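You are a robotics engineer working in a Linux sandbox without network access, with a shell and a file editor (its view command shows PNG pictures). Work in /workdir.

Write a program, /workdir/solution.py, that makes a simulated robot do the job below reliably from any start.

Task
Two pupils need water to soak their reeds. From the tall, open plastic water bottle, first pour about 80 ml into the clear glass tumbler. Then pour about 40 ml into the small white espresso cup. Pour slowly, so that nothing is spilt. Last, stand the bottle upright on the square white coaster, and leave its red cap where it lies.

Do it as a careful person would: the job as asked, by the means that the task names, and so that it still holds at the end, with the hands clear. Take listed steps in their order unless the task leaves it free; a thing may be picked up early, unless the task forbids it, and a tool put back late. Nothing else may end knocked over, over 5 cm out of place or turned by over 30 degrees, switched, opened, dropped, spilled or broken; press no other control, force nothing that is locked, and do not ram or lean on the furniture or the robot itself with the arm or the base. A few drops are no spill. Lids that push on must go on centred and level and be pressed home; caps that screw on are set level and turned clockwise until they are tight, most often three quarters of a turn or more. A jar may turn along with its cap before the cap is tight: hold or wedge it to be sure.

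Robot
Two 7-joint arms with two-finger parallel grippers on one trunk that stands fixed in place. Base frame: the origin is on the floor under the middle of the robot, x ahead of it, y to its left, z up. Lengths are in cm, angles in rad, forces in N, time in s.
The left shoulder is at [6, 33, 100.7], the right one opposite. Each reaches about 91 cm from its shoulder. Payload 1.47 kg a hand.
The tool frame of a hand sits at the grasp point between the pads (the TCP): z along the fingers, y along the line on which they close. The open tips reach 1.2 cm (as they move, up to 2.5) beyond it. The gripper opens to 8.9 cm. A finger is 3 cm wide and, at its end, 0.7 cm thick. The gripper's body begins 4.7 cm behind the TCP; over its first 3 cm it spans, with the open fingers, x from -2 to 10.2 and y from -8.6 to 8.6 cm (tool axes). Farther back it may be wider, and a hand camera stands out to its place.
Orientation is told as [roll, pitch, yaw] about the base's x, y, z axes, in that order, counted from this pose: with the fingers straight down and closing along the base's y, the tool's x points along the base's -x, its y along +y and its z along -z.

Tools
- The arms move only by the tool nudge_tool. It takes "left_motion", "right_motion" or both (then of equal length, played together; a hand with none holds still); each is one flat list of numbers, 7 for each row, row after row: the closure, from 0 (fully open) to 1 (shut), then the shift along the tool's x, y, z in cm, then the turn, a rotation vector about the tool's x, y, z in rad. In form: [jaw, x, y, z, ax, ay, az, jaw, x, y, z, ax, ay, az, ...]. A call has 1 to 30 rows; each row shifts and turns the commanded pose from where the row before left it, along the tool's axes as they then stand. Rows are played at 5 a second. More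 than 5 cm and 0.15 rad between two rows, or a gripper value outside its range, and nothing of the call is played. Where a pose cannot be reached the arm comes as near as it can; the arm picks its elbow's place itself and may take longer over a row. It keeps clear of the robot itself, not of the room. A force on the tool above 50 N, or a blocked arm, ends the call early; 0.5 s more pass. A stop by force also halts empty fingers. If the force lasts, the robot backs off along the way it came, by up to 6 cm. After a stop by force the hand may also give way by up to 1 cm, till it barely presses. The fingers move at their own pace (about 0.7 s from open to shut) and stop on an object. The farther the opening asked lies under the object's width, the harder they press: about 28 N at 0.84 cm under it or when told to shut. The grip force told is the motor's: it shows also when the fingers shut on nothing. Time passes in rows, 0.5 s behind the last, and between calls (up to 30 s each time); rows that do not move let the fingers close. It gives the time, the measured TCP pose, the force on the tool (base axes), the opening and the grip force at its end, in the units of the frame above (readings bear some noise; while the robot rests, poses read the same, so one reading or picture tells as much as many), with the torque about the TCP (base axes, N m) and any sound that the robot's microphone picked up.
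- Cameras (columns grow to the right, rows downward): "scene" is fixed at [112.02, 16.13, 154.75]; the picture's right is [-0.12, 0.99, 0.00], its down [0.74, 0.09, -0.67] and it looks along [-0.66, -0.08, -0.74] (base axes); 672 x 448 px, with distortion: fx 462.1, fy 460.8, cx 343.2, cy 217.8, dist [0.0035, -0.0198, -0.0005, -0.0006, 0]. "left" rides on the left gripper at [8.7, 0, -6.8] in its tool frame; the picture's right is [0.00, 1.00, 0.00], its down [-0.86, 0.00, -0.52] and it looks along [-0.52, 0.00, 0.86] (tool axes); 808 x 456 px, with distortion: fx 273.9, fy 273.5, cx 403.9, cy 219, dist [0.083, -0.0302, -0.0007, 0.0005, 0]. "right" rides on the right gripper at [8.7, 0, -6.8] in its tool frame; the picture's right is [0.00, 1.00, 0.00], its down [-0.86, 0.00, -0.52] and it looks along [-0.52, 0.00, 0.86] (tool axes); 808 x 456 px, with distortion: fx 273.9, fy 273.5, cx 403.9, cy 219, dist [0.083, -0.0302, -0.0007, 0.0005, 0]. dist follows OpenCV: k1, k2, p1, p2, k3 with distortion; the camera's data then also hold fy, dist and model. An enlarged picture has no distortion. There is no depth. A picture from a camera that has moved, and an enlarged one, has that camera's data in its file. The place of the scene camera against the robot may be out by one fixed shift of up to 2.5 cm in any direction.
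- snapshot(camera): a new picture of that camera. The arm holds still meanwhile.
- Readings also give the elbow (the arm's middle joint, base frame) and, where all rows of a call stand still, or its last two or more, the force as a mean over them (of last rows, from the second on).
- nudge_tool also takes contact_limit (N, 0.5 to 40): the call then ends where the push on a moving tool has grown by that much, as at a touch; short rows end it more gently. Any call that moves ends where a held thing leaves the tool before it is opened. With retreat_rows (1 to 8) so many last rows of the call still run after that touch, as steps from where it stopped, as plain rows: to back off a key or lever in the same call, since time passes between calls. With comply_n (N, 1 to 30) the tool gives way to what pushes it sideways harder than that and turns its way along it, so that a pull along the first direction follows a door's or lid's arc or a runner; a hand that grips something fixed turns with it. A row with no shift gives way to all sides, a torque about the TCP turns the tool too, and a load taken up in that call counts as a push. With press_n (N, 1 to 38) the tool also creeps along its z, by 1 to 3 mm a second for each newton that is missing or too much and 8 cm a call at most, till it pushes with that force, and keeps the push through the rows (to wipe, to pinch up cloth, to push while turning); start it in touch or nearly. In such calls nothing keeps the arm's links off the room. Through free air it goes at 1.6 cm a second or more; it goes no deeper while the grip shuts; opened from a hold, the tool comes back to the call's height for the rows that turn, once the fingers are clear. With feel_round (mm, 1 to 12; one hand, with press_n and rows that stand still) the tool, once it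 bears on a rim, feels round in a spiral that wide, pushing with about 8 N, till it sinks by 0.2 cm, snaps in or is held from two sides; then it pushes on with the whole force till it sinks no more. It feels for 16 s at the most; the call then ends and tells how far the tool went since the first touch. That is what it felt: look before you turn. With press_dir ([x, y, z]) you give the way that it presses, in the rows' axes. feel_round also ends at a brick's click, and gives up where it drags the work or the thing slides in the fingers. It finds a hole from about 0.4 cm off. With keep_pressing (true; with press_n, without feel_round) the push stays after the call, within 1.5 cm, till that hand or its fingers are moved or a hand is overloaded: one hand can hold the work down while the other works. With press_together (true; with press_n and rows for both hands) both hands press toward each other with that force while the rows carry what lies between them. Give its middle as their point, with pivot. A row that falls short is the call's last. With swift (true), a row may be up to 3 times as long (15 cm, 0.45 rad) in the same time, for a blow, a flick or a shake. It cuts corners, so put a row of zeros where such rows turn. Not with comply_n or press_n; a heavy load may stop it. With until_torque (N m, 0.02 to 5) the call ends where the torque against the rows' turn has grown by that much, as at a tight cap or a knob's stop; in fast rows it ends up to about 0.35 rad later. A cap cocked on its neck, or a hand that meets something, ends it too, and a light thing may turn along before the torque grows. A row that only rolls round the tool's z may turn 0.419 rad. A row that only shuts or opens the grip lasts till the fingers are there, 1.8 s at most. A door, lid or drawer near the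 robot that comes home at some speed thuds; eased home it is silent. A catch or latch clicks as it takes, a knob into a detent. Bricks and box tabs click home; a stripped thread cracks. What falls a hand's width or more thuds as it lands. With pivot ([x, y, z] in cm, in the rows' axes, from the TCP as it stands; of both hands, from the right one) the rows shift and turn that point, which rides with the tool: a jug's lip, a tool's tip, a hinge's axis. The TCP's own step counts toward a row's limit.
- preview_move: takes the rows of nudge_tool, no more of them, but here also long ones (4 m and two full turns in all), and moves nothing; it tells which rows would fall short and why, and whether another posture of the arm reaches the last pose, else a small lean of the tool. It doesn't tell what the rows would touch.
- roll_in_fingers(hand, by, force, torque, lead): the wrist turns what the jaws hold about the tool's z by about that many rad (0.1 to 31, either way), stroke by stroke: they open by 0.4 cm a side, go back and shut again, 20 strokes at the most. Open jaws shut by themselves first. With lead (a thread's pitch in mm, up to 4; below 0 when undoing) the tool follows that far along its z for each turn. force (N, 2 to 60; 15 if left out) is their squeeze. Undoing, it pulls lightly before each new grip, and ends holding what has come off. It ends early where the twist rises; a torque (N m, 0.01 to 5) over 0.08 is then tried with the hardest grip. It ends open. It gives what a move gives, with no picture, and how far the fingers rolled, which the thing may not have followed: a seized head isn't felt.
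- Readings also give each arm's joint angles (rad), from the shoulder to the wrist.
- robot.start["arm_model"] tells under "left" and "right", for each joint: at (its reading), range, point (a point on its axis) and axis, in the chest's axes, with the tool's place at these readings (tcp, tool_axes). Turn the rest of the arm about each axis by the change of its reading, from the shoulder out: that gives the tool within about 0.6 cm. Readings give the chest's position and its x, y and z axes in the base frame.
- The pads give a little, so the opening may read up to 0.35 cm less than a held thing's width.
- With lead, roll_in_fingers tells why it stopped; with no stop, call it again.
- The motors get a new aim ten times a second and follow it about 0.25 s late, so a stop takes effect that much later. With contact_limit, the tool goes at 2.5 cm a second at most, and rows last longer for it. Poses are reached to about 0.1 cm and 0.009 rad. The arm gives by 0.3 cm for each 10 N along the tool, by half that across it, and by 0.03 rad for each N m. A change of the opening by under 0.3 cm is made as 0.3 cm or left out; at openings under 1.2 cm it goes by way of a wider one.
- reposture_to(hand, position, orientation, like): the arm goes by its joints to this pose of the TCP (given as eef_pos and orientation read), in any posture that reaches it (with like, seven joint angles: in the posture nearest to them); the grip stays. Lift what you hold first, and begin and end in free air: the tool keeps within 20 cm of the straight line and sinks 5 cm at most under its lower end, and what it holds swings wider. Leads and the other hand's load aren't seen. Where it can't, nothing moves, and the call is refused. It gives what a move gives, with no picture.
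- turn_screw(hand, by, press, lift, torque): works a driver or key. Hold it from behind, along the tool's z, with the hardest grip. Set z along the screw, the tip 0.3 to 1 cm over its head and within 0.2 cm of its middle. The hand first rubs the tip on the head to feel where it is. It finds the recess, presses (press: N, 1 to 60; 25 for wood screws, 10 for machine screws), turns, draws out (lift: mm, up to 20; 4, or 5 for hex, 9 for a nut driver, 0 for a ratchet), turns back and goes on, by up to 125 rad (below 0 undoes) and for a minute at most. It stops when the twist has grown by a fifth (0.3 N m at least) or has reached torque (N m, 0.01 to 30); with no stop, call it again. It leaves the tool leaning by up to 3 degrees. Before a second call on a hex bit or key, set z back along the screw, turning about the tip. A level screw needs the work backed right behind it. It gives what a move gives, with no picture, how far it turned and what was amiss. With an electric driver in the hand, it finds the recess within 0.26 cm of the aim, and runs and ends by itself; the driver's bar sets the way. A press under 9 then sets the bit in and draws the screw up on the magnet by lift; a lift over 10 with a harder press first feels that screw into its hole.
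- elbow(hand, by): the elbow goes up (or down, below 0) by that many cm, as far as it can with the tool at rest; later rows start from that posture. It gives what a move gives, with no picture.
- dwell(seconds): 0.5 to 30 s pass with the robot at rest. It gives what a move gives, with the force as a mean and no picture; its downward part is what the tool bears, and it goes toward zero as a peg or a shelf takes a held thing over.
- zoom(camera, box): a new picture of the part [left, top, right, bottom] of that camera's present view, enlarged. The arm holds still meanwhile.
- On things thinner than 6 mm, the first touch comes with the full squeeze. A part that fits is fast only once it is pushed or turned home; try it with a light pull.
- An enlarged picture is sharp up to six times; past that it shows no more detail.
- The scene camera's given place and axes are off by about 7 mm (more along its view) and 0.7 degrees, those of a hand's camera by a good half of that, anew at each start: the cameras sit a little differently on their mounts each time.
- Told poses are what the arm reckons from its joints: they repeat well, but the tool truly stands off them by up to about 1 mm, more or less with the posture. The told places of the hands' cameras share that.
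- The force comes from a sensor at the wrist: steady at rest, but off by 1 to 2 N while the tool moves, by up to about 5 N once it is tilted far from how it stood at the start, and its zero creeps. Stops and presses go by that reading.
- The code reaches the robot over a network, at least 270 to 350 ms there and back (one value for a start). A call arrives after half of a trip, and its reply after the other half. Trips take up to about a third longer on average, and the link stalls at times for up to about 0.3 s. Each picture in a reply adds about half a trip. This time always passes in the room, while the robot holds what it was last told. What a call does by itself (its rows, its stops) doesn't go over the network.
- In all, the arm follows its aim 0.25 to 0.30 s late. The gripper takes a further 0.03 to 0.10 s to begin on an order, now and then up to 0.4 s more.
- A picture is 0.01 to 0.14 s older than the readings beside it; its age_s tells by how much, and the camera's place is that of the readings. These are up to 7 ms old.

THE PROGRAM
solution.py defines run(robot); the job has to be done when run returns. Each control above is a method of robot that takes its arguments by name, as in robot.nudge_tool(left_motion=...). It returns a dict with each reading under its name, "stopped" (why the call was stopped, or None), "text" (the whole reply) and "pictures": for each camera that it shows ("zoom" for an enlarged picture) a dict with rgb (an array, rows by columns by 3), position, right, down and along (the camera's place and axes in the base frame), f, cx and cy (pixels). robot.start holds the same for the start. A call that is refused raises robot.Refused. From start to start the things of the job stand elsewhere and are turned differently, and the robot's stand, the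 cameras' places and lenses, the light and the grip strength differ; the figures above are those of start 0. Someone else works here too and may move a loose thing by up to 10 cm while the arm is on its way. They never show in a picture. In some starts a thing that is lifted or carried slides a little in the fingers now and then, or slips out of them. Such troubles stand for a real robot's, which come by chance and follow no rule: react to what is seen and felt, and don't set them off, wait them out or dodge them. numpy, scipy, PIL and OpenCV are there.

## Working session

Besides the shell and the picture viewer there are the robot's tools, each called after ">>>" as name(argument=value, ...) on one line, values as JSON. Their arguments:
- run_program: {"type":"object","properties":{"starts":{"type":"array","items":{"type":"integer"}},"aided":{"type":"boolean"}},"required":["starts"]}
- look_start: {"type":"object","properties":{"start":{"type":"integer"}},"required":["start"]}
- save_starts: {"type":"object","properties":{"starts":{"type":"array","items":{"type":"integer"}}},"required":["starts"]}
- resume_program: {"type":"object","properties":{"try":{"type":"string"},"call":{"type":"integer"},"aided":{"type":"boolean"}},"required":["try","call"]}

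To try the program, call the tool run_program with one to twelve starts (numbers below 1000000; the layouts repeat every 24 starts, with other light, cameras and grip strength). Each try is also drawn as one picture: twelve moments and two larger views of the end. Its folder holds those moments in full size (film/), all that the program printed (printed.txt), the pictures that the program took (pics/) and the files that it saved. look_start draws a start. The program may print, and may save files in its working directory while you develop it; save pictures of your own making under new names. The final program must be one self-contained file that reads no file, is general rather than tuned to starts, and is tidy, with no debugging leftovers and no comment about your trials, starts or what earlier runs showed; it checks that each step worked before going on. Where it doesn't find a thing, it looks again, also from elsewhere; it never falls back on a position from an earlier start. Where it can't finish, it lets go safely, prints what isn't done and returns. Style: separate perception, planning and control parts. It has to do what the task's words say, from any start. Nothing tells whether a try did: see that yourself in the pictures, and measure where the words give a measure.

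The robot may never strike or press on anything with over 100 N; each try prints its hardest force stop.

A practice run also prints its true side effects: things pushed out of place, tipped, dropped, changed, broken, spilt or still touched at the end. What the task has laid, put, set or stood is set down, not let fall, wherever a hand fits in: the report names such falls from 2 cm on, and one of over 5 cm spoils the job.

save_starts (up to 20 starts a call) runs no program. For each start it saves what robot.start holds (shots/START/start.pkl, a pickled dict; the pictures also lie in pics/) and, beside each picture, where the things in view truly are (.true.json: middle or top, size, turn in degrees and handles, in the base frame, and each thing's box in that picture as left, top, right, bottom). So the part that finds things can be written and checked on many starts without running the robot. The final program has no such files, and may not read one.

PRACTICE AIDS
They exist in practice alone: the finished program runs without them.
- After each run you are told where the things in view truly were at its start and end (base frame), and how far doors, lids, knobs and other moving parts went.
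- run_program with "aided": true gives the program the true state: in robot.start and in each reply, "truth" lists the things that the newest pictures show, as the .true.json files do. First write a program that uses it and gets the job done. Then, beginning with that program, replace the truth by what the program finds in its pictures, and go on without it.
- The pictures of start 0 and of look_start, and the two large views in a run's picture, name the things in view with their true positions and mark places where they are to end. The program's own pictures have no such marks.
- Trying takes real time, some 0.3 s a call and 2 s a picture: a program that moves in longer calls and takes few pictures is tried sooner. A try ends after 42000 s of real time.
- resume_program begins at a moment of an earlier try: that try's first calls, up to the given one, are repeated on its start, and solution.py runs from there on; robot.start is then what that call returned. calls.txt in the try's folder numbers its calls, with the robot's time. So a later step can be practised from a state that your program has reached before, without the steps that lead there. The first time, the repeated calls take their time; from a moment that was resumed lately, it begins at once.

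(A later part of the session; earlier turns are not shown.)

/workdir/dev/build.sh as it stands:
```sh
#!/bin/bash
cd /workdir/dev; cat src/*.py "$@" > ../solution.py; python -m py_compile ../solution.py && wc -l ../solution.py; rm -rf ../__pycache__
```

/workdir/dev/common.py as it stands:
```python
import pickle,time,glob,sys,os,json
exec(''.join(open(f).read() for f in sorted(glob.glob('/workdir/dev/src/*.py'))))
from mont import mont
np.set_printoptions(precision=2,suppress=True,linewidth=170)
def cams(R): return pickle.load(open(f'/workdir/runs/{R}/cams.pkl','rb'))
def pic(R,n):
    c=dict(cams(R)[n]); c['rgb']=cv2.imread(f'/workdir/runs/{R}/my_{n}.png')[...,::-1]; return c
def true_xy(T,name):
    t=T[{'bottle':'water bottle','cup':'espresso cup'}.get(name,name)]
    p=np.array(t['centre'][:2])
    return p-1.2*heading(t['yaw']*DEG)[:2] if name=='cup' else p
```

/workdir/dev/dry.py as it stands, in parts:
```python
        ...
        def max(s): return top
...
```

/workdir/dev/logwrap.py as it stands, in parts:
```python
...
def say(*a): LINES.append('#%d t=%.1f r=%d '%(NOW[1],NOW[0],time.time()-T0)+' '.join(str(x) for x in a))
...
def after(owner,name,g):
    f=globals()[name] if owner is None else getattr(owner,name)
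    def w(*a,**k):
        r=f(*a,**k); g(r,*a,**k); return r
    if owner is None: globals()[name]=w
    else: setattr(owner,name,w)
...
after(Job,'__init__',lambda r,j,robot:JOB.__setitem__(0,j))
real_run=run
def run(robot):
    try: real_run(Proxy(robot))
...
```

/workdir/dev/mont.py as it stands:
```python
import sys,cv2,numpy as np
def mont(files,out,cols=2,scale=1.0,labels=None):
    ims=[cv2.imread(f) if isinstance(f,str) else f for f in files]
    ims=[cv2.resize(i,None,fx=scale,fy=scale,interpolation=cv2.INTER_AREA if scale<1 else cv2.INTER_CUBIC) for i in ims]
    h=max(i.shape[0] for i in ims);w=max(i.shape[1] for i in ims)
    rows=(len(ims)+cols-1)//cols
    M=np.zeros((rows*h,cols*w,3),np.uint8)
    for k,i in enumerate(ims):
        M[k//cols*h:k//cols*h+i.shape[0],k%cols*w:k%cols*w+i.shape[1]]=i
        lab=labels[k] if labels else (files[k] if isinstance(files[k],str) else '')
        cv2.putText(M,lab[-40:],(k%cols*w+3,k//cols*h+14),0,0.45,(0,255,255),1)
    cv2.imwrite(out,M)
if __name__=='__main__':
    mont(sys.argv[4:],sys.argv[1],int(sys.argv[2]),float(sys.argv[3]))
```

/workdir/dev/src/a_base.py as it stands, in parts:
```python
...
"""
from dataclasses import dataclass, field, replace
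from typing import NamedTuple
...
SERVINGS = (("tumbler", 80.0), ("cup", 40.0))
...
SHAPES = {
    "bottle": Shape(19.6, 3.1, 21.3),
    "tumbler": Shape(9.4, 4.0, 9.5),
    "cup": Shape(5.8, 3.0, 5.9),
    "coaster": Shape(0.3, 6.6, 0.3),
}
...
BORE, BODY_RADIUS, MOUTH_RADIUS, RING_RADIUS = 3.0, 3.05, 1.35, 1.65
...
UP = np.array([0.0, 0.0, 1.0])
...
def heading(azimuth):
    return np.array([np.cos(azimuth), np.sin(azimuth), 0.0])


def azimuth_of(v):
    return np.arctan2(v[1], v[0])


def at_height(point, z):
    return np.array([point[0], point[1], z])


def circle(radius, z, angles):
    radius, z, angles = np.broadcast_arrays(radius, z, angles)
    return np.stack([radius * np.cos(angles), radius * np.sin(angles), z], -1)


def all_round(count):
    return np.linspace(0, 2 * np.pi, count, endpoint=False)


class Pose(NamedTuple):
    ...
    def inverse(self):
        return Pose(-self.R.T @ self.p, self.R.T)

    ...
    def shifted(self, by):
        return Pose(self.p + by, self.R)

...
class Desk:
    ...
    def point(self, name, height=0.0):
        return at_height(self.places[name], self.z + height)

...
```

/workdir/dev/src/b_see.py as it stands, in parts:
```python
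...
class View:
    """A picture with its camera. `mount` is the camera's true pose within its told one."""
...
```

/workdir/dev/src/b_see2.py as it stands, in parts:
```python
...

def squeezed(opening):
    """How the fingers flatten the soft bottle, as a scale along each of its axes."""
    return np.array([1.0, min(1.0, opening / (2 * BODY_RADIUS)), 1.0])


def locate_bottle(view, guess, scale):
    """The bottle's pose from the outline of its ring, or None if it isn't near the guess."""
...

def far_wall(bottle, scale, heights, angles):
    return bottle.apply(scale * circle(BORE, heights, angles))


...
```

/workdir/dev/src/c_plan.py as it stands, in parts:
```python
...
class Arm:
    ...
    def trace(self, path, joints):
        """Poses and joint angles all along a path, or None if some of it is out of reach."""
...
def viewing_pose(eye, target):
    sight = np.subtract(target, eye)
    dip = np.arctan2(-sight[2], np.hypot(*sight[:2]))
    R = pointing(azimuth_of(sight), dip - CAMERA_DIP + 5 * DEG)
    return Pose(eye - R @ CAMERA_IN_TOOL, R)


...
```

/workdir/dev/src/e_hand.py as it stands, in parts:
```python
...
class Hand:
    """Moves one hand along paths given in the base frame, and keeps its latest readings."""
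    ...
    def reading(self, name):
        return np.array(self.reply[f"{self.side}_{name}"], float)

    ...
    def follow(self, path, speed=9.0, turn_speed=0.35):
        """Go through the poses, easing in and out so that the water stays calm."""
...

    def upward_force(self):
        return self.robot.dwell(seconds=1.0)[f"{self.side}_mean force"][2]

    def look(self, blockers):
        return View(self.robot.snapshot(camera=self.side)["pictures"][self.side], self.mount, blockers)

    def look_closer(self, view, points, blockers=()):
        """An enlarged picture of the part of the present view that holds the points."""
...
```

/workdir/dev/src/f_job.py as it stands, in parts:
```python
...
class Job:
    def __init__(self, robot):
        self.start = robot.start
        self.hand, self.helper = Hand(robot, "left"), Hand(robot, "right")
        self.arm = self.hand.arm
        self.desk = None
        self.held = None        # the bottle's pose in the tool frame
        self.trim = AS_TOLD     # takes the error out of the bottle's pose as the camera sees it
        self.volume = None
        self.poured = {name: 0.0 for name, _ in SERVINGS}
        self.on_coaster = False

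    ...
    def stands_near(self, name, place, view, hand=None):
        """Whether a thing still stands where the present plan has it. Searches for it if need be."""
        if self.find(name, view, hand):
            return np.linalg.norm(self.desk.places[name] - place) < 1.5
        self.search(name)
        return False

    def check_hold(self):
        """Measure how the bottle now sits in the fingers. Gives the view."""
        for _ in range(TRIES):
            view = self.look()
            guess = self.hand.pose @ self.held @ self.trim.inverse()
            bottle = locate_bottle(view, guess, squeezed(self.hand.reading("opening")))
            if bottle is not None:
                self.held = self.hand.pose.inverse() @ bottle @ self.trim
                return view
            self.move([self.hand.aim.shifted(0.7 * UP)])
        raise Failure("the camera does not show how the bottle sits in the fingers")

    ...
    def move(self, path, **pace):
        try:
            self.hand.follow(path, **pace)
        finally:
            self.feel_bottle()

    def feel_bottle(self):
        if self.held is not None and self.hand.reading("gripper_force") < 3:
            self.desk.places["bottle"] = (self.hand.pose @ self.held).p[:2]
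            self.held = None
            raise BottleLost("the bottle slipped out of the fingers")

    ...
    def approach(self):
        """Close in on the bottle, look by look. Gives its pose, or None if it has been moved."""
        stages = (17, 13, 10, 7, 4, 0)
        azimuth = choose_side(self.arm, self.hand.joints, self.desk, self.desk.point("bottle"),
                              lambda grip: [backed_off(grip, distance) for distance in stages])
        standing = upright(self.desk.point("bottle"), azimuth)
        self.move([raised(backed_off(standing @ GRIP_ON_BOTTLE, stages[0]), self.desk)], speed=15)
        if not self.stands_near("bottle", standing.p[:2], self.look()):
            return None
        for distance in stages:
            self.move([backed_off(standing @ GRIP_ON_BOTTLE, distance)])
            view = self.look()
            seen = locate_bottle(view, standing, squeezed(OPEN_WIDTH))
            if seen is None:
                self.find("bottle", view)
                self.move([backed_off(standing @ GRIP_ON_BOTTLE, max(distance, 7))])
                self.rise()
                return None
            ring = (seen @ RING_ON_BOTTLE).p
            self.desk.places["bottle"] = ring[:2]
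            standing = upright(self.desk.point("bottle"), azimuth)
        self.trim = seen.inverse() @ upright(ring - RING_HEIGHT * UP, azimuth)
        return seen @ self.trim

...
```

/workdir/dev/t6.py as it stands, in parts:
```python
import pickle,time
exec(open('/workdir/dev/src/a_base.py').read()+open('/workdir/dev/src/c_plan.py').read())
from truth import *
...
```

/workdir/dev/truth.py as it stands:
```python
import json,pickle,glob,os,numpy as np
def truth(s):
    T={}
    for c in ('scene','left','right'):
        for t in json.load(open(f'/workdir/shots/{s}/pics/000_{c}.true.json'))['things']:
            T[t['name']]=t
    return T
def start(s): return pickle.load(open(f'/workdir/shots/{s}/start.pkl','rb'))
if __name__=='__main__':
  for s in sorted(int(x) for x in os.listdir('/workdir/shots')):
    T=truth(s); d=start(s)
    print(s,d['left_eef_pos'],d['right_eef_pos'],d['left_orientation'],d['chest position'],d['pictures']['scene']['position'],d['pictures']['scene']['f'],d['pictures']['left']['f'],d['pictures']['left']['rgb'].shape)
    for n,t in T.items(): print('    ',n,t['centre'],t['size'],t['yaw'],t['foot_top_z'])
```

>>> run_program(starts=[3], aided=true)

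```text
start 3: the program ran to its end; ended at 204 s after 88 calls; force stops 0; side effects: none; picture: runs/006_start3/film.png
truly, at the start (base frame, cm): water bottle middle [64.4, -1.1, 85.6], turned 7.0 degrees; tumbler middle [81.5, 20.3, 79.9], turned -57.0 degrees; espresso cup middle [70.2, 16.5, 78.1], turned -45.0 degrees; coaster middle [50.2, -2.8, 75.1], turned 57.0 degrees; cork phone stand middle [57.3, -12.7, 81.6], turned 60.0 degrees
truly, at the end (base frame, cm): water bottle middle [50.3, -3.2, 85.9], turned 7.0 degrees; tumbler middle [81.5, 20.3, 79.9], turned -57.0 degrees; espresso cup middle [70.2, 16.5, 78.1], turned -45.0 degrees; coaster middle [50.2, -2.8, 75.1], turned 57.0 degrees; glasses case middle [59.0, 7.4, 76.8], turned 53.0 degrees; cork phone stand middle [57.3, -12.7, 81.6], turned 60.0 degrees; computer mouse middle [70.0, -14.2, 76.8], turned 145.0 degrees; bottle cap middle [78.5, -6.4, 75.8], turned 45.0 degrees
truly, parts that move: black laptop print key slides from 0 (shut) to 2 (open) mm: -0 at the start, -0 to -0 on the way, -0 at the end; black laptop backup key slides from 0 (shut) to 2 (open) mm: -0 at the start, -0 to -0 on the way, -0 at the end; black laptop power button slides from 0 (shut) to 2 (open) mm: -0 at the start, -0 to -0 on the way, -0 at the end; black laptop send key slides from 0 (shut) to 2 (open) mm: -0 at the start, -0 to -0 on the way, -0 at the end; black laptop end key slides from 0 (shut) to 2 (open) mm: -0 at the start, -0 to -0 on the way, -0 at the end; black laptop right key slides from 0 (shut) to 2 (open) mm: -0 at the start, -0 to -0 on the way, -0 at the end; black laptop delete key slides from 0 (shut) to 2 (open) mm: -0 at the start, -0 to -0 on the way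, -0 at the end; gaming chair left armrest slides from 0 (shut) to 70 (open) mm: -0 at the start, -0 to -0 on the way, -0 at the end
Done: 80 ml into the tumbler (80 ml poured).
Done: 40 ml into the cup (40 ml poured).
Done: the bottle stood on the coaster.
real 443 sim 201.6
```

```bash
cd /workdir && cat runs/006_start3/trace.txt | cut -c1-260
```

```text
#12 t=26.2 r=98    spot coaster 2.0 1.50 [ 0.08 -0.11]
#12 t=26.2 r=98 survey z 75.09 {'bottle': array([0.01, 0.02]), 'tumbler': array([-0.29, -0.01]), 'cup': array([ 0.01, -0.08]), 'coaster': array([-0.05, -0.07])} mount [ 0.25 -0.24  0.25] [ 0.13  0.34 -0.13] [ 0.09 -0.09 -0.05] clutter 211 89.38866354532045 q [
#13 t=58.9 r=100 side -38 swing -8
#15 t=61.5 r=104    spot bottle 1.0 1.61 [-0.03  0.07]
#17 t=63.6 r=108   ring (array([-0.29,  0.26,  0.34]), array([-0.39,  0.04]))
#19 t=66.7 r=113   ring (array([-0.04,  0.12,  0.08]), array([ 0.43, -0.04]))
#21 t=69.4 r=118   ring (array([-0.01,  0.09,  0.05]), array([ 0.09, -0.08]))
#23 t=72.2 r=122   ring (array([-0.01,  0.09,  0.02]), array([-0.24, -0.21]))
#25 t=74.7 r=126   ring (array([-0.04,  0.11,  0.01]), array([-0.28, -0.21]))
#27 t=77.5 r=131   ring (array([-0.04,  0.11, -0.  ]), array([-0.2 , -0.17]))
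#34 t=87.4 r=147   hold [-0.12  0.   -0.  ] [ 0.1   0.64 -0.2 ] 5.43 13.7 err [-0.13  0.2   0.1 ] q [-0.31  1.13  1.    2.09 -0.05 -0.91 -0.9 ]
#36 t=91.7 r=157   hold [-0.11  0.04 -0.03] [ 0.13  0.63 -0.2 ] 5.43 13.2 err [-0.21  0.2   0.04] q [-0.45  0.71  1.21  2.14  0.25 -0.67 -0.84]
#37 t=91.7 r=160   lines [ 8.84 10.82]
#37 t=91.7 r=160   level (np.float64(8.63), np.float64(239.1))
#39 t=96.3 r=167   hold [-0.12 -0.04  0.05] [-0.01  0.61 -0.2 ] 5.43 13.7 err [-0.22  0.12  0.12] q [-0.16  0.66  1.06  2.04  0.59 -0.9  -0.91]
#40 t=96.3 r=170   lines [ 8.86 10.84]
#40 t=96.3 r=170   level (np.float64(8.63), np.float64(239.0))
#40 t=96.3 r=170 GAUGE 239.08816391629233
#41 t=96.3 r=174   hold [-0.12 -0.05  0.04] [-0.01  0.61 -0.2 ] 5.43 13.7 err [-0.22  0.12  0.11] q [-0.16  0.66  1.06  2.04  0.59 -0.9  -0.91]
#41 t=96.3 r=174 PLAN V 239.1 want 80.0 44 max 90.83
#41 t=96.3 r=175 stance az -95 spin 50 [5.3  4.22 3.12 1.98 1.61 1.42 1.23 1.08 0.98]
#44 t=110.7 r=198   hold [-0.1  -0.03  0.04] [ 0.19  0.63 -0.2 ] 5.43 13.3 err [-0.18  0.04  0.19] q [-0.55  0.65  0.74  1.5  -0.7   0.35 -0.87]
#44 t=110.7 r=198    spot tumbler 1.0 1.71 [-0.25  0.09]
#44 t=110.7 r=198    spot cup 1.0 0.00 [0.91 0.32]
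#44 t=110.7 r=198    spot cup 13.0 0.23 [-1.94 12.54]
#46 t=114.5 r=207   hold [-0.16  0.04  0.02] [ 0.17  0.66 -0.2 ] 5.43 12.8 err [-0.23  0.04  0.19] q [-0.4   0.75  0.47  1.57 -0.86  0.09 -0.68]
#46 t=114.5 r=207    spot tumbler 1.0 1.87 [-0.08  0.05]
#46 t=114.5 r=207    spot cup 1.0 0.00 [ 0.51 -0.88]
#46 t=114.5 r=207    spot cup 13.0 0.18 [ 1.42 11.28]
#48 t=117.9 r=214 rim tumbler True
#50 t=120.9 r=230   hold [-0.12  0.   -0.  ] [ 0.09  0.64 -0.2 ] 5.43 13.5 err [-0.13 -0.02  0.25] q [-0.03  0.83 -0.07  1.51 -1.   -0.08 -0.44]
#54 t=127.7 r=250   hold [-0.09  0.03  0.03] [ 0.14  0.52 -0.2 ] 5.43 14.0 err [-0.18  0.04  0.17] q [-0.38  0.75  0.45  1.56 -0.85  0.09 -0.68]
#54 t=127.7 r=250    spot tumbler 1.0 1.98 [-0.03  0.07]
#56 t=134.6 r=264   hold [-0.13 -0.01 -0.  ] [ 0.08  0.65 -0.2 ] 5.43 13.8 err [-0.24  0.18  0.04] q [-0.95  1.25  1.42  1.53 -0.17  0.27 -1.12]
#56 t=134.6 r=264 PLAN V 239.1 want 40.0 32 max 89.32
#56 t=134.6 r=265 stance az -99 spin 50 [8.9  7.88 6.84 5.77 4.69 3.58 2.46 1.77 1.26]
#58 t=142.4 r=281   hold [-0.09 -0.03  0.04] [ 0.06  0.58 -0.2 ] 5.43 13.4 err [-0.19  0.08  0.21] q [-0.89  0.29  1.    2.03 -0.5   0.14 -0.96]
#58 t=142.4 r=281    spot cup 1.0 1.74 [ 0.01 -0.16]
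#58 t=142.4 r=281    spot tumbler 1.0 0.00 [-0.34  0.18]
#58 t=142.4 r=281    spot tumbler 13.0 0.51 [-12.9   -1.22]
#59 t=142.4 r=284    spot tumbler 1.0 0.45 [-13.17  -1.6 ]
#61 t=147.6 r=292   hold [-0.12  0.03  0.  ] [ 0.1  0.6 -0.2] 5.43 13.9 err [-0.17  0.11  0.21] q [-0.02  0.47 -0.02  2.09 -0.68 -0.31 -0.7 ]
#61 t=147.6 r=292    spot cup 1.0 1.65 [ 0.04 -0.09]
#61 t=147.6 r=292    spot tumbler 1.0 0.00 [-5.8  -5.69]
#61 t=147.6 r=292    spot tumbler 13.0 0.13 [-11.71  -0.83]
#63 t=150.7 r=299 rim cup True
#65 t=153.8 r=331   hold [-0.15  0.01  0.04] [ 0.15  0.72 -0.2 ] 5.43 13.9 err [-0.24  0.04  0.18] q [ 0.36  0.58 -0.39  2.11 -0.42 -0.4  -0.9 ]
#69 t=160.1 r=358   hold [-0.1  -0.03 -0.01] [ 0.1   0.55 -0.2 ] 5.43 13.4 err [-0.15  0.1   0.24] q [-0.02  0.47 -0.01  2.09 -0.68 -0.31 -0.69]
#69 t=160.1 r=358    spot cup 1.0 1.69 [ 0.04 -0.08]
#71 t=167.2 r=373   hold [-0.11 -0.02 -0.03] [ 0.12  0.56 -0.2 ] 5.43 13.6 err [-0.13  0.21  0.03] q [-1.26  1.23  1.53  2.04 -0.27  0.13 -1.04]
#71 t=167.2 r=374 side -39 swing 0
#73 t=173.8 r=387    spot coaster 1.0 1.49 [-0.06 -0.09]
#74 t=173.8 r=390   hold [-0.1   0.04  0.02] [ 0.03  0.52 -0.2 ] 5.43 13.4 err [-0.16  0.2   0.05] q [-0.54  0.51  1.46  2.52  0.39 -0.93 -0.7 ]
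#76 t=178.9 r=399    spot coaster 1.0 1.48 [-0.08 -0.12]
#77 t=178.9 r=401   hold [-0.1   0.01  0.04] [ 0.05  0.56 -0.2 ] 5.43 13.5 err [-0.18  0.2   0.03] q [-0.22  0.89  1.06  2.48  0.15 -1.23 -0.78]
#79 t=184.3 r=409 force -2.38 [50.18 -2.98 88.33]
#80 t=189.0 r=417 STOPPED stopped in row 18 (left hand): the force on the tool changed by as much as was asked; the commanded pose now lies on the row's line, as far along as the tool got
#81 t=190.9 r=421 force -0.12 [50.12 -2.95 86.84]
#87 t=201.6 r=440    spot coaster 1.0 1.05 [-0.11 -0.05]
#87 t=201.6 r=440    spot coaster 13.0 1.05 [-0.11 -0.05]
#88 t=201.6 r=443    spot coaster 1.0 1.01 [-0.16 -0.07]
#88 t=201.6 r=443    spot bottle 1.0 2.05 [ 0.1  -0.05]
```

View /workdir/runs/006_start3/film.png

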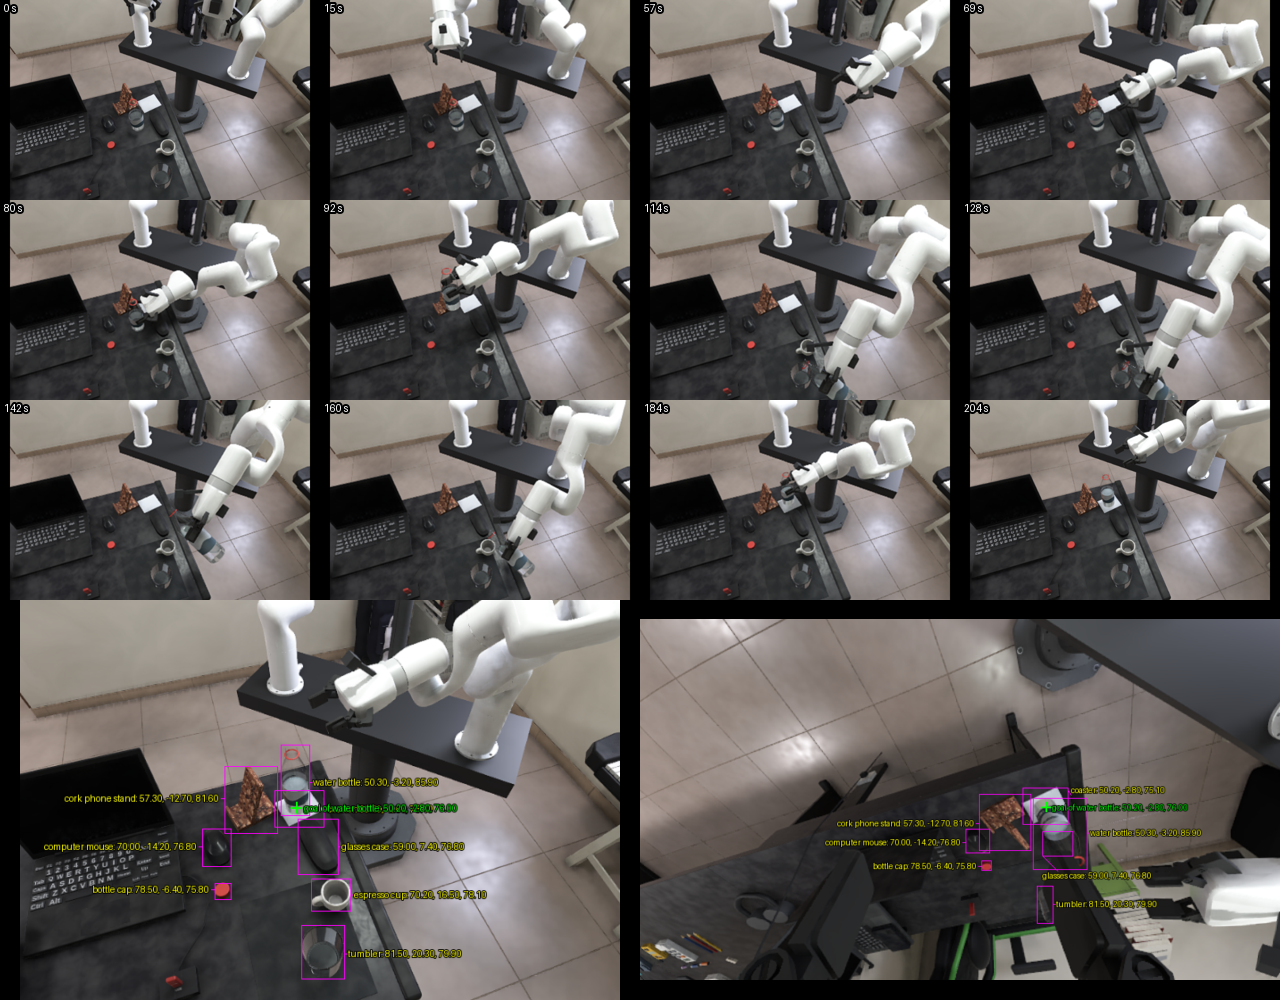

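```bash
cd /workdir/dev && python - <<'EOF'
s=open('src/b_see2.py').read()
s=s.replace('''def squeezed(opening):
    """How the fingers flatten the soft bottle, as a scale along each of its axes."""
    return np.array([1.0, min(1.0, opening / (2 * BODY_RADIUS)), 1.0])
''','''def squeezed(width):
    """How the fingers flatten the soft bottle, as a scale along each of its axes."""
    return np.array([1.0, min(1.0, width / (2 * BODY_RADIUS)), 1.0])
''')
s=s.replace('''def far_wall(''','''def squeezed_width(view, bottle, opening):
    """The width at which the gripped bottle appears to stand as it did before the fingers closed."""
    def nod(width):
        seen = locate_bottle(view, bottle, squeezed(width))
        return 1 + abs(width - opening) if seen is None else abs(seen.R[:, 2] @ bottle.R[:, 0])
    return min(opening + np.arange(-0.2, 0.36, 0.025), key=nod)


def far_wall(''')
open('src/b_see2.py','w').write(s)
s=open('src/f_job.py').read()
s=s.replace('squeezed(self.hand.reading("opening"))','self.squeeze()')
s=s.replace('''        self.volume = None
''','''        self.pad_give = 0.0     # by how much the held bottle is wider than the opening reads
        self.volume = None
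''',1)
s=s.replace('''    def check_hold(self):''','''    def squeeze(self):
        return squeezed(self.hand.reading("opening") + self.pad_give)

    def check_hold(self):''')
s=s.replace('''        self.feel_bottle()
        self.move([self.hand.aim.shifted(1.5 * UP)], speed=3)
''','''        self.feel_bottle()
        opening = self.hand.reading("opening")
        self.pad_give = squeezed_width(self.look(), bottle @ self.trim.inverse(), opening) - opening
        self.move([self.hand.aim.shifted(1.5 * UP)], speed=3)
''')
s=s.replace('''self.desk)], speed=15)
        if not self.stands_near("bottle"''','''self.desk)], speed=15)
        self.hand.lift_elbow()
        if not self.stands_near("bottle"''')
open('src/f_job.py','w').write(s)
s=open('src/e_hand.py').read()
s=s.replace('''    def upward_force(self):''','''    def lift_elbow(self):
        with suppress(self.robot.Refused):
            self.reply = self.robot.elbow(hand=self.side, by=20)
            self.aim = self.pose

    def upward_force(self):''')
open('src/e_hand.py','w').write(s)
s=open('src/a_base.py').read()
s=s.replace('from dataclasses','from contextlib import suppress\nfrom dataclasses')
open('src/a_base.py','w').write(s)
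s=open('logwrap.py').read()
s=s.replace("real_run=run\n","after(None,'squeezed_width',lambda r,v,b,o:say('width',r,o))\nafter(Hand,'lift_elbow',lambda r,h:say('elbow',h.joints,h.reading('elbow'),h.reply['text'][-150:].replace('\\n',' ')))\nreal_run=run\n")
open('logwrap.py','w').write(s)
EOF
cat > verify.py <<'EOF'
def _verify(r,j):
    if j.desk is None or j.held is not None: return
    for name,_ in SERVINGS:
        P=j.desk.point(name,3); az=azimuth_of(P-j.arm.shoulder)
        for back,up in ((9,34),)+(((27,31),) if name=='tumbler' else ()):
            pose=viewing_pose(P-back*heading(az-(0.6 if back>20 else 0))+up*UP,P)
            if j.arm.trace([pose],j.hand.joints):
                j.hand.follow([Pose(at_height(j.hand.aim.p,105),j.hand.aim.R),Pose(at_height(pose.p,max(pose.p[2],103)),pose.R)],15,0.45); v=j.look()
                j.hand.look_closer(v,j.desk.point(name)+circle(SHAPES[name].radius-1,np.array([[0],[SHAPES[name].top]]),all_round(12))); say('VERIFY',name)
after(Job,'report',_verify)
EOF
./build.sh logwrap.py verify.py
```

```text
1388 ../solution.py
```

>>> run_program(starts=[4], aided=true)

```text
start 4: the program ran to its end; ended at 182 s after 80 calls; force stops 0; side effects: none; picture: runs/007_start4/film.png
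truly, at the start (base frame, cm): water bottle middle [69.9, 1.8, 85.6], turned 135.0 degrees; tumbler middle [90.9, 20.3, 79.9], turned 132.0 degrees; espresso cup middle [81.1, 12.5, 78.1], turned 169.0 degrees; coaster middle [47.4, -4.1, 75.1], turned -45.0 degrees; cork phone stand middle [60.8, -9.2, 81.6], turned 60.0 degrees; glasses case middle [62.6, 10.9, 76.8], turned 53.0 degrees
truly, at the end (base frame, cm): water bottle middle [69.9, 1.6, 85.6], turned 132.0 degrees; tumbler middle [90.9, 20.3, 79.9], turned 132.0 degrees; espresso cup middle [81.1, 12.5, 78.1], turned 169.0 degrees; coaster middle [47.4, -4.1, 75.1], turned -45.0 degrees; glasses case middle [62.6, 10.9, 76.8], turned 53.0 degrees; mouse mat middle [84.1, 19.1, 75.1], turned 45.0 degrees; bottle cap middle [82.0, -2.8, 75.8], turned 45.0 degrees; cork phone stand middle [60.8, -9.2, 81.6], turned 60.0 degrees; computer mouse middle [73.5, -10.6, 76.8], turned 145.0 degrees; usb hub cord middle [89.0, -4.7, 75.3]; usb stick middle [101.8, 1.4, 78.5], turned 135.0 degrees; usb hub middle [101.8, 1.4, 75.9], turned 135.0 degrees; black laptop end key middle [82.8, -18.4, 76.7], slid to -0.0 (shut 0.0, open 0.2); black laptop send key middle [81.4, -19.7, 76.7], slid to -0.0 (shut 0.0, open 0.2)
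truly, parts that move: black laptop print key slides from 0 (shut) to 2 (open) mm: -0 at the start, -0 to -0 on the way, -0 at the end; black laptop backup key slides from 0 (shut) to 2 (open) mm: -0 at the start, -0 to -0 on the way, -0 at the end; black laptop send key slides from 0 (shut) to 2 (open) mm: -0 at the start, -0 to -0 on the way, -0 at the end; black laptop end key slides from 0 (shut) to 2 (open) mm: -0 at the start, -0 to -0 on the way, -0 at the end; black laptop delete key slides from 0 (shut) to 2 (open) mm: -0 at the start, -0 to -0 on the way, -0 at the end; black laptop power button slides from 0 (shut) to 2 (open) mm: -0 at the start, -0 to -0 on the way, -0 at the end; black laptop right key slides from 0 (shut) to 2 (open) mm: -0 at the start, -0 to -0 on the way, -0 at the end; black laptop down key slides from 0 (shut) to 2 (open) mm: -0 at the start, -0 to -0 on the way, -0 at the end
Cannot finish: the tumbler is no longer to be seen.
NOT done: 80 ml into the tumbler (0 ml poured).
NOT done: 40 ml into the cup (0 ml poured).
NOT done: the bottle stood on the coaster.
real 324 sim 180.6
```

```bash
cd /workdir && cat runs/007_start4/trace.txt | cut -c1-330; ls runs/007_start4 | tr '\n' ' '
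```

```text
#12 t=25.5 r=93    spot coaster 2.0 1.49 [ 0.38 -0.77]
#12 t=25.5 r=93 survey z 75.06 {'bottle': array([-0.1 , -0.03]), 'tumbler': array([-0.21, -0.1 ]), 'cup': array([-0.13, -0.09]), 'coaster': array([-0.13, -0.05])} mount [-0.   -0.18  1.12] [-0.05  0.01 -0.21] [ 0.87 -0.13 -0.08] clutter 215 90.56435723484712 q [-1.97  0.68  2.13  2.57  0.22  0.11 -0.92]
#13 t=57.6 r=94 side -34 swing -8
#15 t=61.9 r=99 elbow [-1.15  0.15  1.42  2.59 -0.41 -0.76  0.06] [ 12.79  35.5  129.6 ] , 2.014, -3.023] right_elbow: [3.7, -51.59, 123.89] chest position: [0.0, 0.0, 100.69] chest axes: [[1.0, 0.0, 0.0], [0.0, 1.0, 0.0], [0.0, 0.0, 1.0]]
#16 t=61.9 r=100    spot bottle 1.0 1.61 [-0.1  -0.01]
#18 t=64.1 r=104   ring (array([-0.3 ,  0.16,  0.27]), array([-0.41, -0.16]))
#20 t=67.0 r=108   ring (array([-0.11,  0.05,  0.09]), array([ 0.5 , -0.05]))
#22 t=69.5 r=112   ring (array([-0.11,  0.08,  0.07]), array([-0.23,  0.02]))
#24 t=72.2 r=116   ring (array([-0.12,  0.09,  0.08]), array([-0.26, -0.11]))
#26 t=74.7 r=120   ring (array([-0.12,  0.09,  0.07]), array([-0.23, -0.17]))
#28 t=77.3 r=124   ring (array([-0.11,  0.13,  0.07]), array([-0.33, -0.22]))
#34 t=84.2 r=138 width 5.535 5.51
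#36 t=90.5 r=150   hold [0.05 0.03 0.  ] [-0.05 -0.05  0.  ] 5.51 12.1 err [-0.05  0.13  0.07] q [-0.2   1.03  0.78  1.94 -0.12 -0.84 -0.63]
#38 t=94.5 r=158   hold [-0.    0.01 -0.03] [-0.02  0.14 -0.  ] 5.47 11.8 err [-0.1   0.13  0.13] q [-0.31  0.6   0.92  2.    0.09 -0.56 -0.55]
#39 t=94.5 r=161   lines [ 8.34 10.72]
#39 t=94.5 r=161   level (np.float64(8.25), np.float64(228.2))
#41 t=98.5 r=168   hold [-0.03 -0.02 -0.01] [-0.1   0.12  0.  ] 5.47 11.0 err [-0.2   0.12  0.09] q [ 0.05  0.54  0.67  1.93  0.56 -0.71 -0.7 ]
#42 t=98.5 r=171   lines [ 8.28 10.66]
#42 t=98.5 r=171   level (np.float64(8.27), np.float64(228.8))
#42 t=98.5 r=171 GAUGE 228.49156009763686
#43 t=98.5 r=174   hold [-0.03 -0.02 -0.03] [-0.1   0.15  0.  ] 5.47 11.0 err [-0.21  0.12  0.07] q [ 0.05  0.54  0.67  1.93  0.56 -0.71 -0.7 ]
#43 t=98.5 r=175 PLAN V 228.5 want 80.0 44 max 91.32
#43 t=98.5 r=175 stance az -81 spin 62 [5.3  4.2  3.07 1.92 1.59 1.4  1.21 1.06 0.96]
#46 t=112.2 r=198   hold [-0.12  0.04 -0.24] [-0.17 -3.36  0.01] 5.47 10.5 err [-0.13 -0.07  0.13] q [ 0.21  0.78 -0.26  1.18 -0.4   0.22 -0.53]
#46 t=112.2 r=198    spot tumbler 1.0 1.39 [-0.3  -0.16]
#46 t=112.2 r=198    spot cup 1.0 0.00 [-4.9  -4.85]
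#46 t=112.2 r=198    spot cup 13.0 0.24 [8.16 7.8 ]
#48 t=115.7 r=205   hold [-0.17  0.03 -0.22] [-0.09 -3.31  0.01] 5.47 10.9 err [-0.22 -0.03  0.14] q [ 0.31  0.97 -0.45  1.26 -0.43 -0.02 -0.33]
#48 t=115.7 r=205    spot tumbler 1.0 0.57 [-0.36 -0.17]
#48 t=115.7 r=205    spot tumbler 13.0 0.57 [-0.36 -0.17]
#49 t=115.7 r=208    spot tumbler 1.0 0.84 [-0.2  -0.08]
#52 t=125.4 r=224    spot tumbler 1.0 0.00 [-6.07 -5.92]
#52 t=125.4 r=224    spot tumbler 13.0 0.25 [ -1.43 -10.66]
#54 t=129.3 r=232    spot tumbler 1.0 0.00 [-0.3   0.14]
#54 t=129.3 r=232    spot tumbler 13.0 0.41 [ 6.04 10.48]
#55 t=129.3 r=234    spot tumbler 1.0 0.42 [ 6.36 10.06]
#57 t=133.8 r=243    spot tumbler 1.0 0.00 [-6.07 -5.92]
#57 t=133.8 r=243    spot tumbler 13.0 0.34 [ 2.23 11.85]
#59 t=138.4 r=253    spot tumbler 1.0 0.00 [-1.11  0.35]
#59 t=138.4 r=253    spot tumbler 13.0 0.28 [ -5.58 -10.81]
#60 t=140.6 r=257 side -34 swing -8
#62 t=146.2 r=270   hold [-0.23  0.07 -0.72] [ 0.25 -4.05  0.02] 5.47 10.8 err [-0.16  0.19  0.13] q [-0.26  0.55  0.85  1.99  0.11 -0.47 -0.5 ]
#64 t=152.7 r=282 force -1.96 [69.94  1.74 88.8 ]
#65 t=157.3 r=290 STOPPED stopped in row 19 (left hand): the force on the tool changed by as much as was asked; the commanded pose now lies on the row's line, as far along as the tool got
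#66 t=159.1 r=293 force 0.68 [69.92  1.69 87.3 ]
#74 t=172.4 r=311 VERIFY tumbler
#77 t=176.6 r=317 VERIFY tumbler
#80 t=180.6 r=323 VERIFY cup
calls.txt film film.png log.pkl my_000_left.png my_000_right.png my_000_scene.png my_005_left.png my_007_left.png my_009_left.png my_011_left.png my_012_right.png my_016_left.png my_018_left.png my_020_left.png my_022_left.png my_024_left.png my_026_left.png my_028_left.png my_034_left.png my_036_left.png my_038_left.png my_039_zoom.png my_041_left.png my_042_zoom.png my_043_left.png my_046_left.png my_048_left.png my_049_zoom.png my_052_left.png my_054_left.png my_055_zoom.png my_057_left.png my_059_left.png my_062_left.png my_073_left.png my_074_zoom.png my_076_left.png my_077_zoom.png my_079_left.png my_080_zoom.png pics printed.txt solution.py trace.txt 
```

```bash
cd /workdir/dev && python mont.py m1.png 2 1.0 ../runs/007_start4/my_0{46_left,48_left,49_zoom,52_left,54_left,57_left}.png
```

```text
(no output)
```

View /workdir/dev/m1.png

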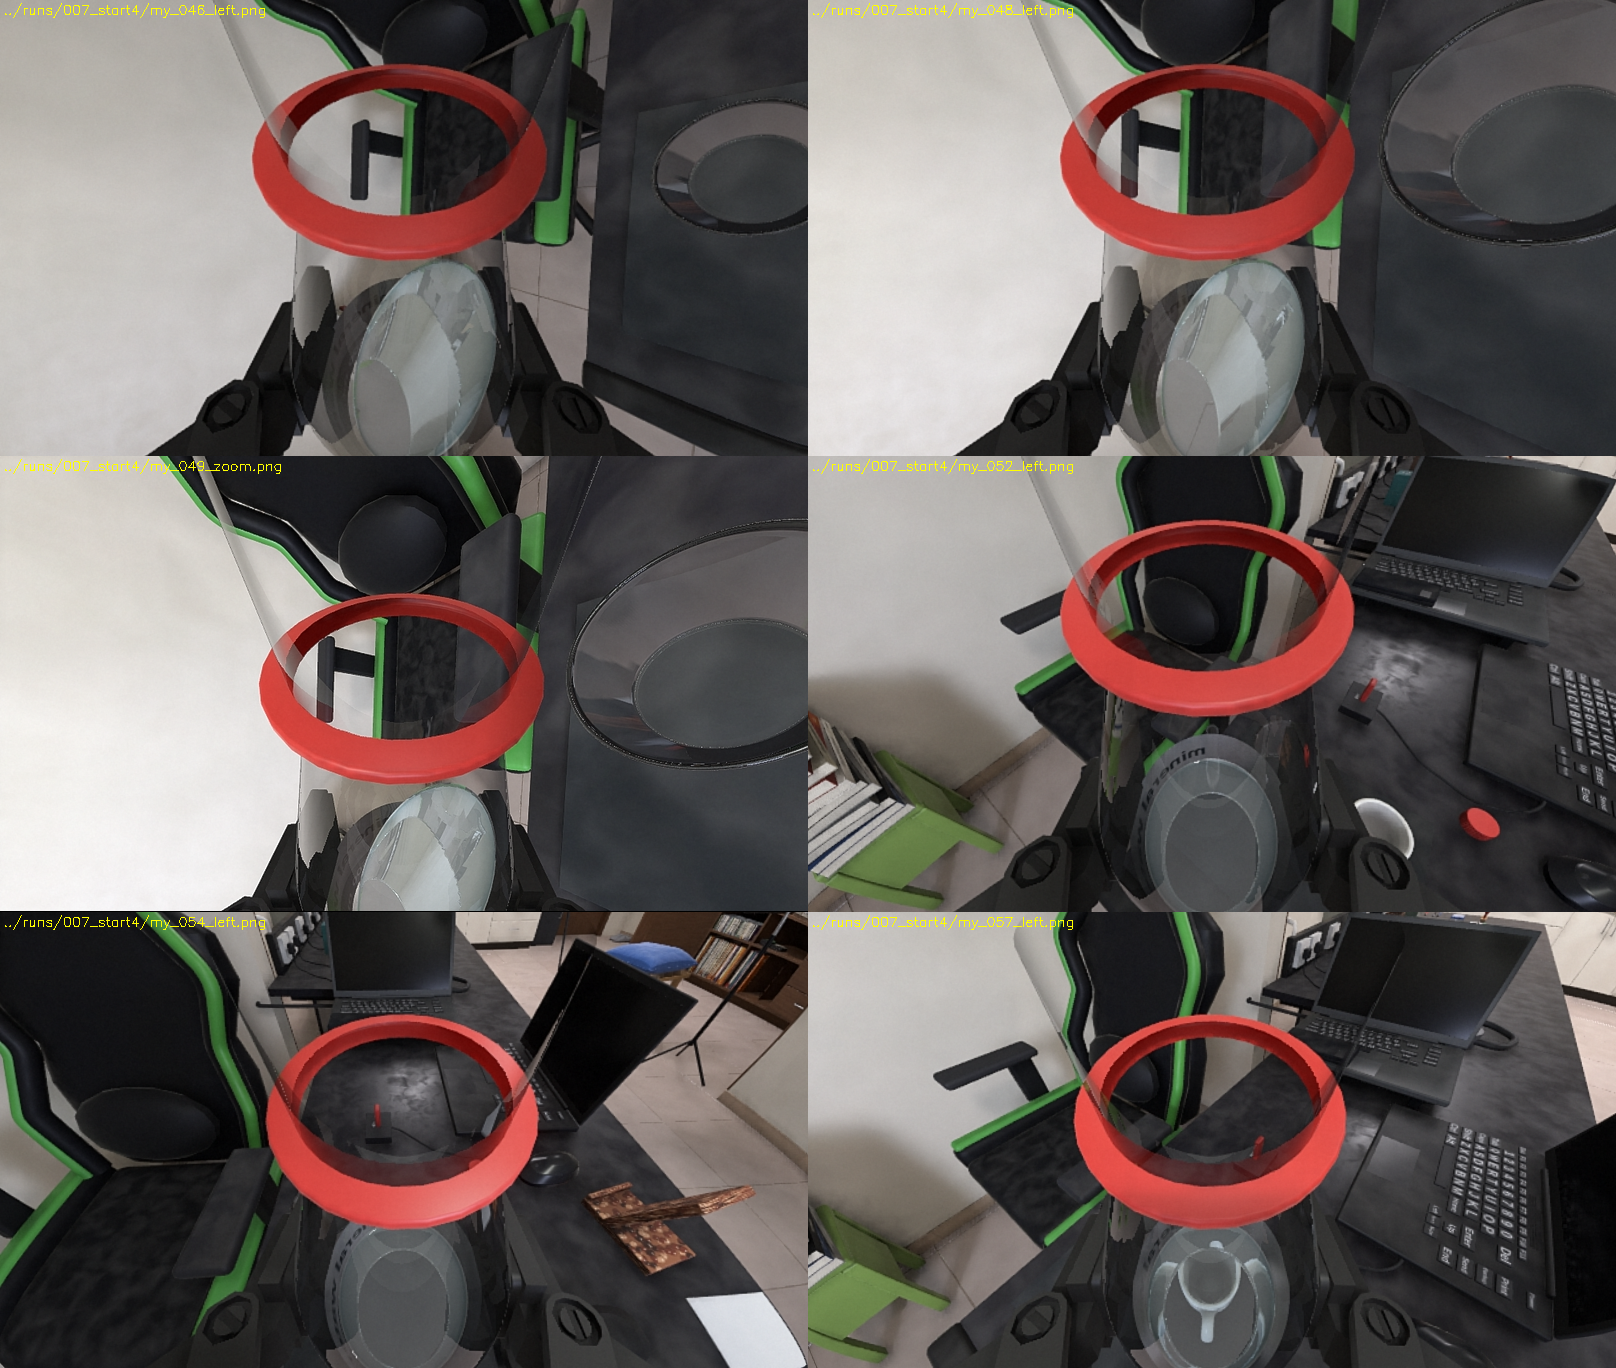

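```bash
cd /workdir/dev && cat > t17.py <<'EOF'
from common import *
from truth import start
class R: pass
for s in range(12):
    r=R(); r.start=start(s)
    for side in ('left','right'):
        h=Hand(r,side); v=View(r.start['pictures'][side]); c=h.pose.inverse()@v.told
        print(s,side,v.clear.shape,v.focal,v.centre,v.dist[:2],c.p,c.R[:,2])
EOF
python t17.py
```

```text
0 left (456, 808) [273.9 273.5] [403.9 219. ] [ 0.08 -0.03] [ 8.63  0.04 -6.81] [-0.52 -0.    0.85]
0 right (456, 808) [273.9 273.5] [403.9 219. ] [ 0.08 -0.03] [ 8.63 -0.07 -6.84] [-0.52  0.    0.85]
1 left (456, 808) [273.9 273.5] [403.9 219. ] [ 0.08 -0.03] [ 8.63  0.01 -6.8 ] [-0.52 -0.    0.86]
1 right (456, 808) [273.9 273.5] [403.9 219. ] [ 0.08 -0.03] [ 8.65 -0.06 -6.85] [-0.52  0.    0.86]
2 left (456, 808) [273.9 273.5] [403.9 219. ] [ 0.08 -0.03] [ 8.59 -0.   -6.77] [-0.52 -0.    0.85]
2 right (456, 808) [273.9 273.5] [403.9 219. ] [ 0.08 -0.03] [ 8.64 -0.05 -6.84] [-0.52 -0.    0.86]
3 left (456, 808) [273.9 273.5] [403.9 219. ] [ 0.08 -0.03] [ 8.61  0.02 -6.77] [-0.52 -0.    0.86]
3 right (456, 808) [273.9 273.5] [403.9 219. ] [ 0.08 -0.03] [ 8.67 -0.09 -6.82] [-0.52 -0.    0.86]
4 left (456, 808) [273.9 273.5] [403.9 219. ] [ 0.08 -0.03] [ 8.61 -0.01 -6.79] [-0.52 -0.    0.86]
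4 right (456, 808) [273.9 273.5] [403.9 219. ] [ 0.08 -0.03] [ 8.64 -0.06 -6.81] [-0.52 -0.    0.86]
5 left (456, 808) [273.9 273.5] [403.9 219. ] [ 0.08 -0.03] [ 8.6  -0.01 -6.8 ] [-0.52 -0.    0.86]
5 right (456, 808) [273.9 273.5] [403.9 219. ] [ 0.08 -0.03] [ 8.66 -0.06 -6.83] [-0.52 -0.    0.86]
6 left (456, 808) [273.9 273.5] [403.9 219. ] [ 0.08 -0.03] [ 8.6   0.02 -6.82] [-0.52 -0.    0.86]
6 right (456, 808) [273.9 273.5] [403.9 219. ] [ 0.08 -0.03] [ 8.65 -0.07 -6.8 ] [-0.52 -0.    0.86]
7 left (456, 808) [273.9 273.5] [403.9 219. ] [ 0.08 -0.03] [ 8.61 -0.02 -6.82] [-0.52 -0.    0.86]
7 right (456, 808) [273.9 273.5] [403.9 219. ] [ 0.08 -0.03] [ 8.61 -0.07 -6.84] [-0.52  0.    0.86]
8 left (456, 808) [273.9 273.5] [403.9 219. ] [ 0.08 -0.03] [ 8.61  0.05 -6.79] [-0.52  0.    0.86]
8 right (456, 808) [273.9 273.5] [403.9 219. ] [ 0.08 -0.03] [ 8.64 -0.06 -6.83] [-0.52  0.    0.86]
9 left (456, 808) [273.9 273.5] [403.9 219. ] [ 0.08 -0.03] [ 8.62  0.   -6.8 ] [-0.52  0.    0.86]
9 right (456, 808) [273.9 273.5] [403.9 219. ] [ 0.08 -0.03] [ 8.65 -0.06 -6.81] [-0.52 -0.    0.86]
10 left (456, 808) [273.9 273.5] [403.9 219. ] [ 0.08 -0.03] [ 8.61 -0.01 -6.79] [-0.52  0.    0.86]
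10 right (456, 808) [273.9 273.5] [403.9 219. ] [ 0.08 -0.03] [ 8.64 -0.05 -6.82] [-0.52  0.    0.86]
11 left (456, 808) [273.9 273.5] [403.9 219. ] [ 0.08 -0.03] [ 8.6   0.03 -6.78] [-0.52 -0.    0.86]
11 right (456, 808) [273.9 273.5] [403.9 219. ] [ 0.08 -0.03] [ 8.64 -0.06 -6.8 ] [-0.52 -0.    0.86]
```

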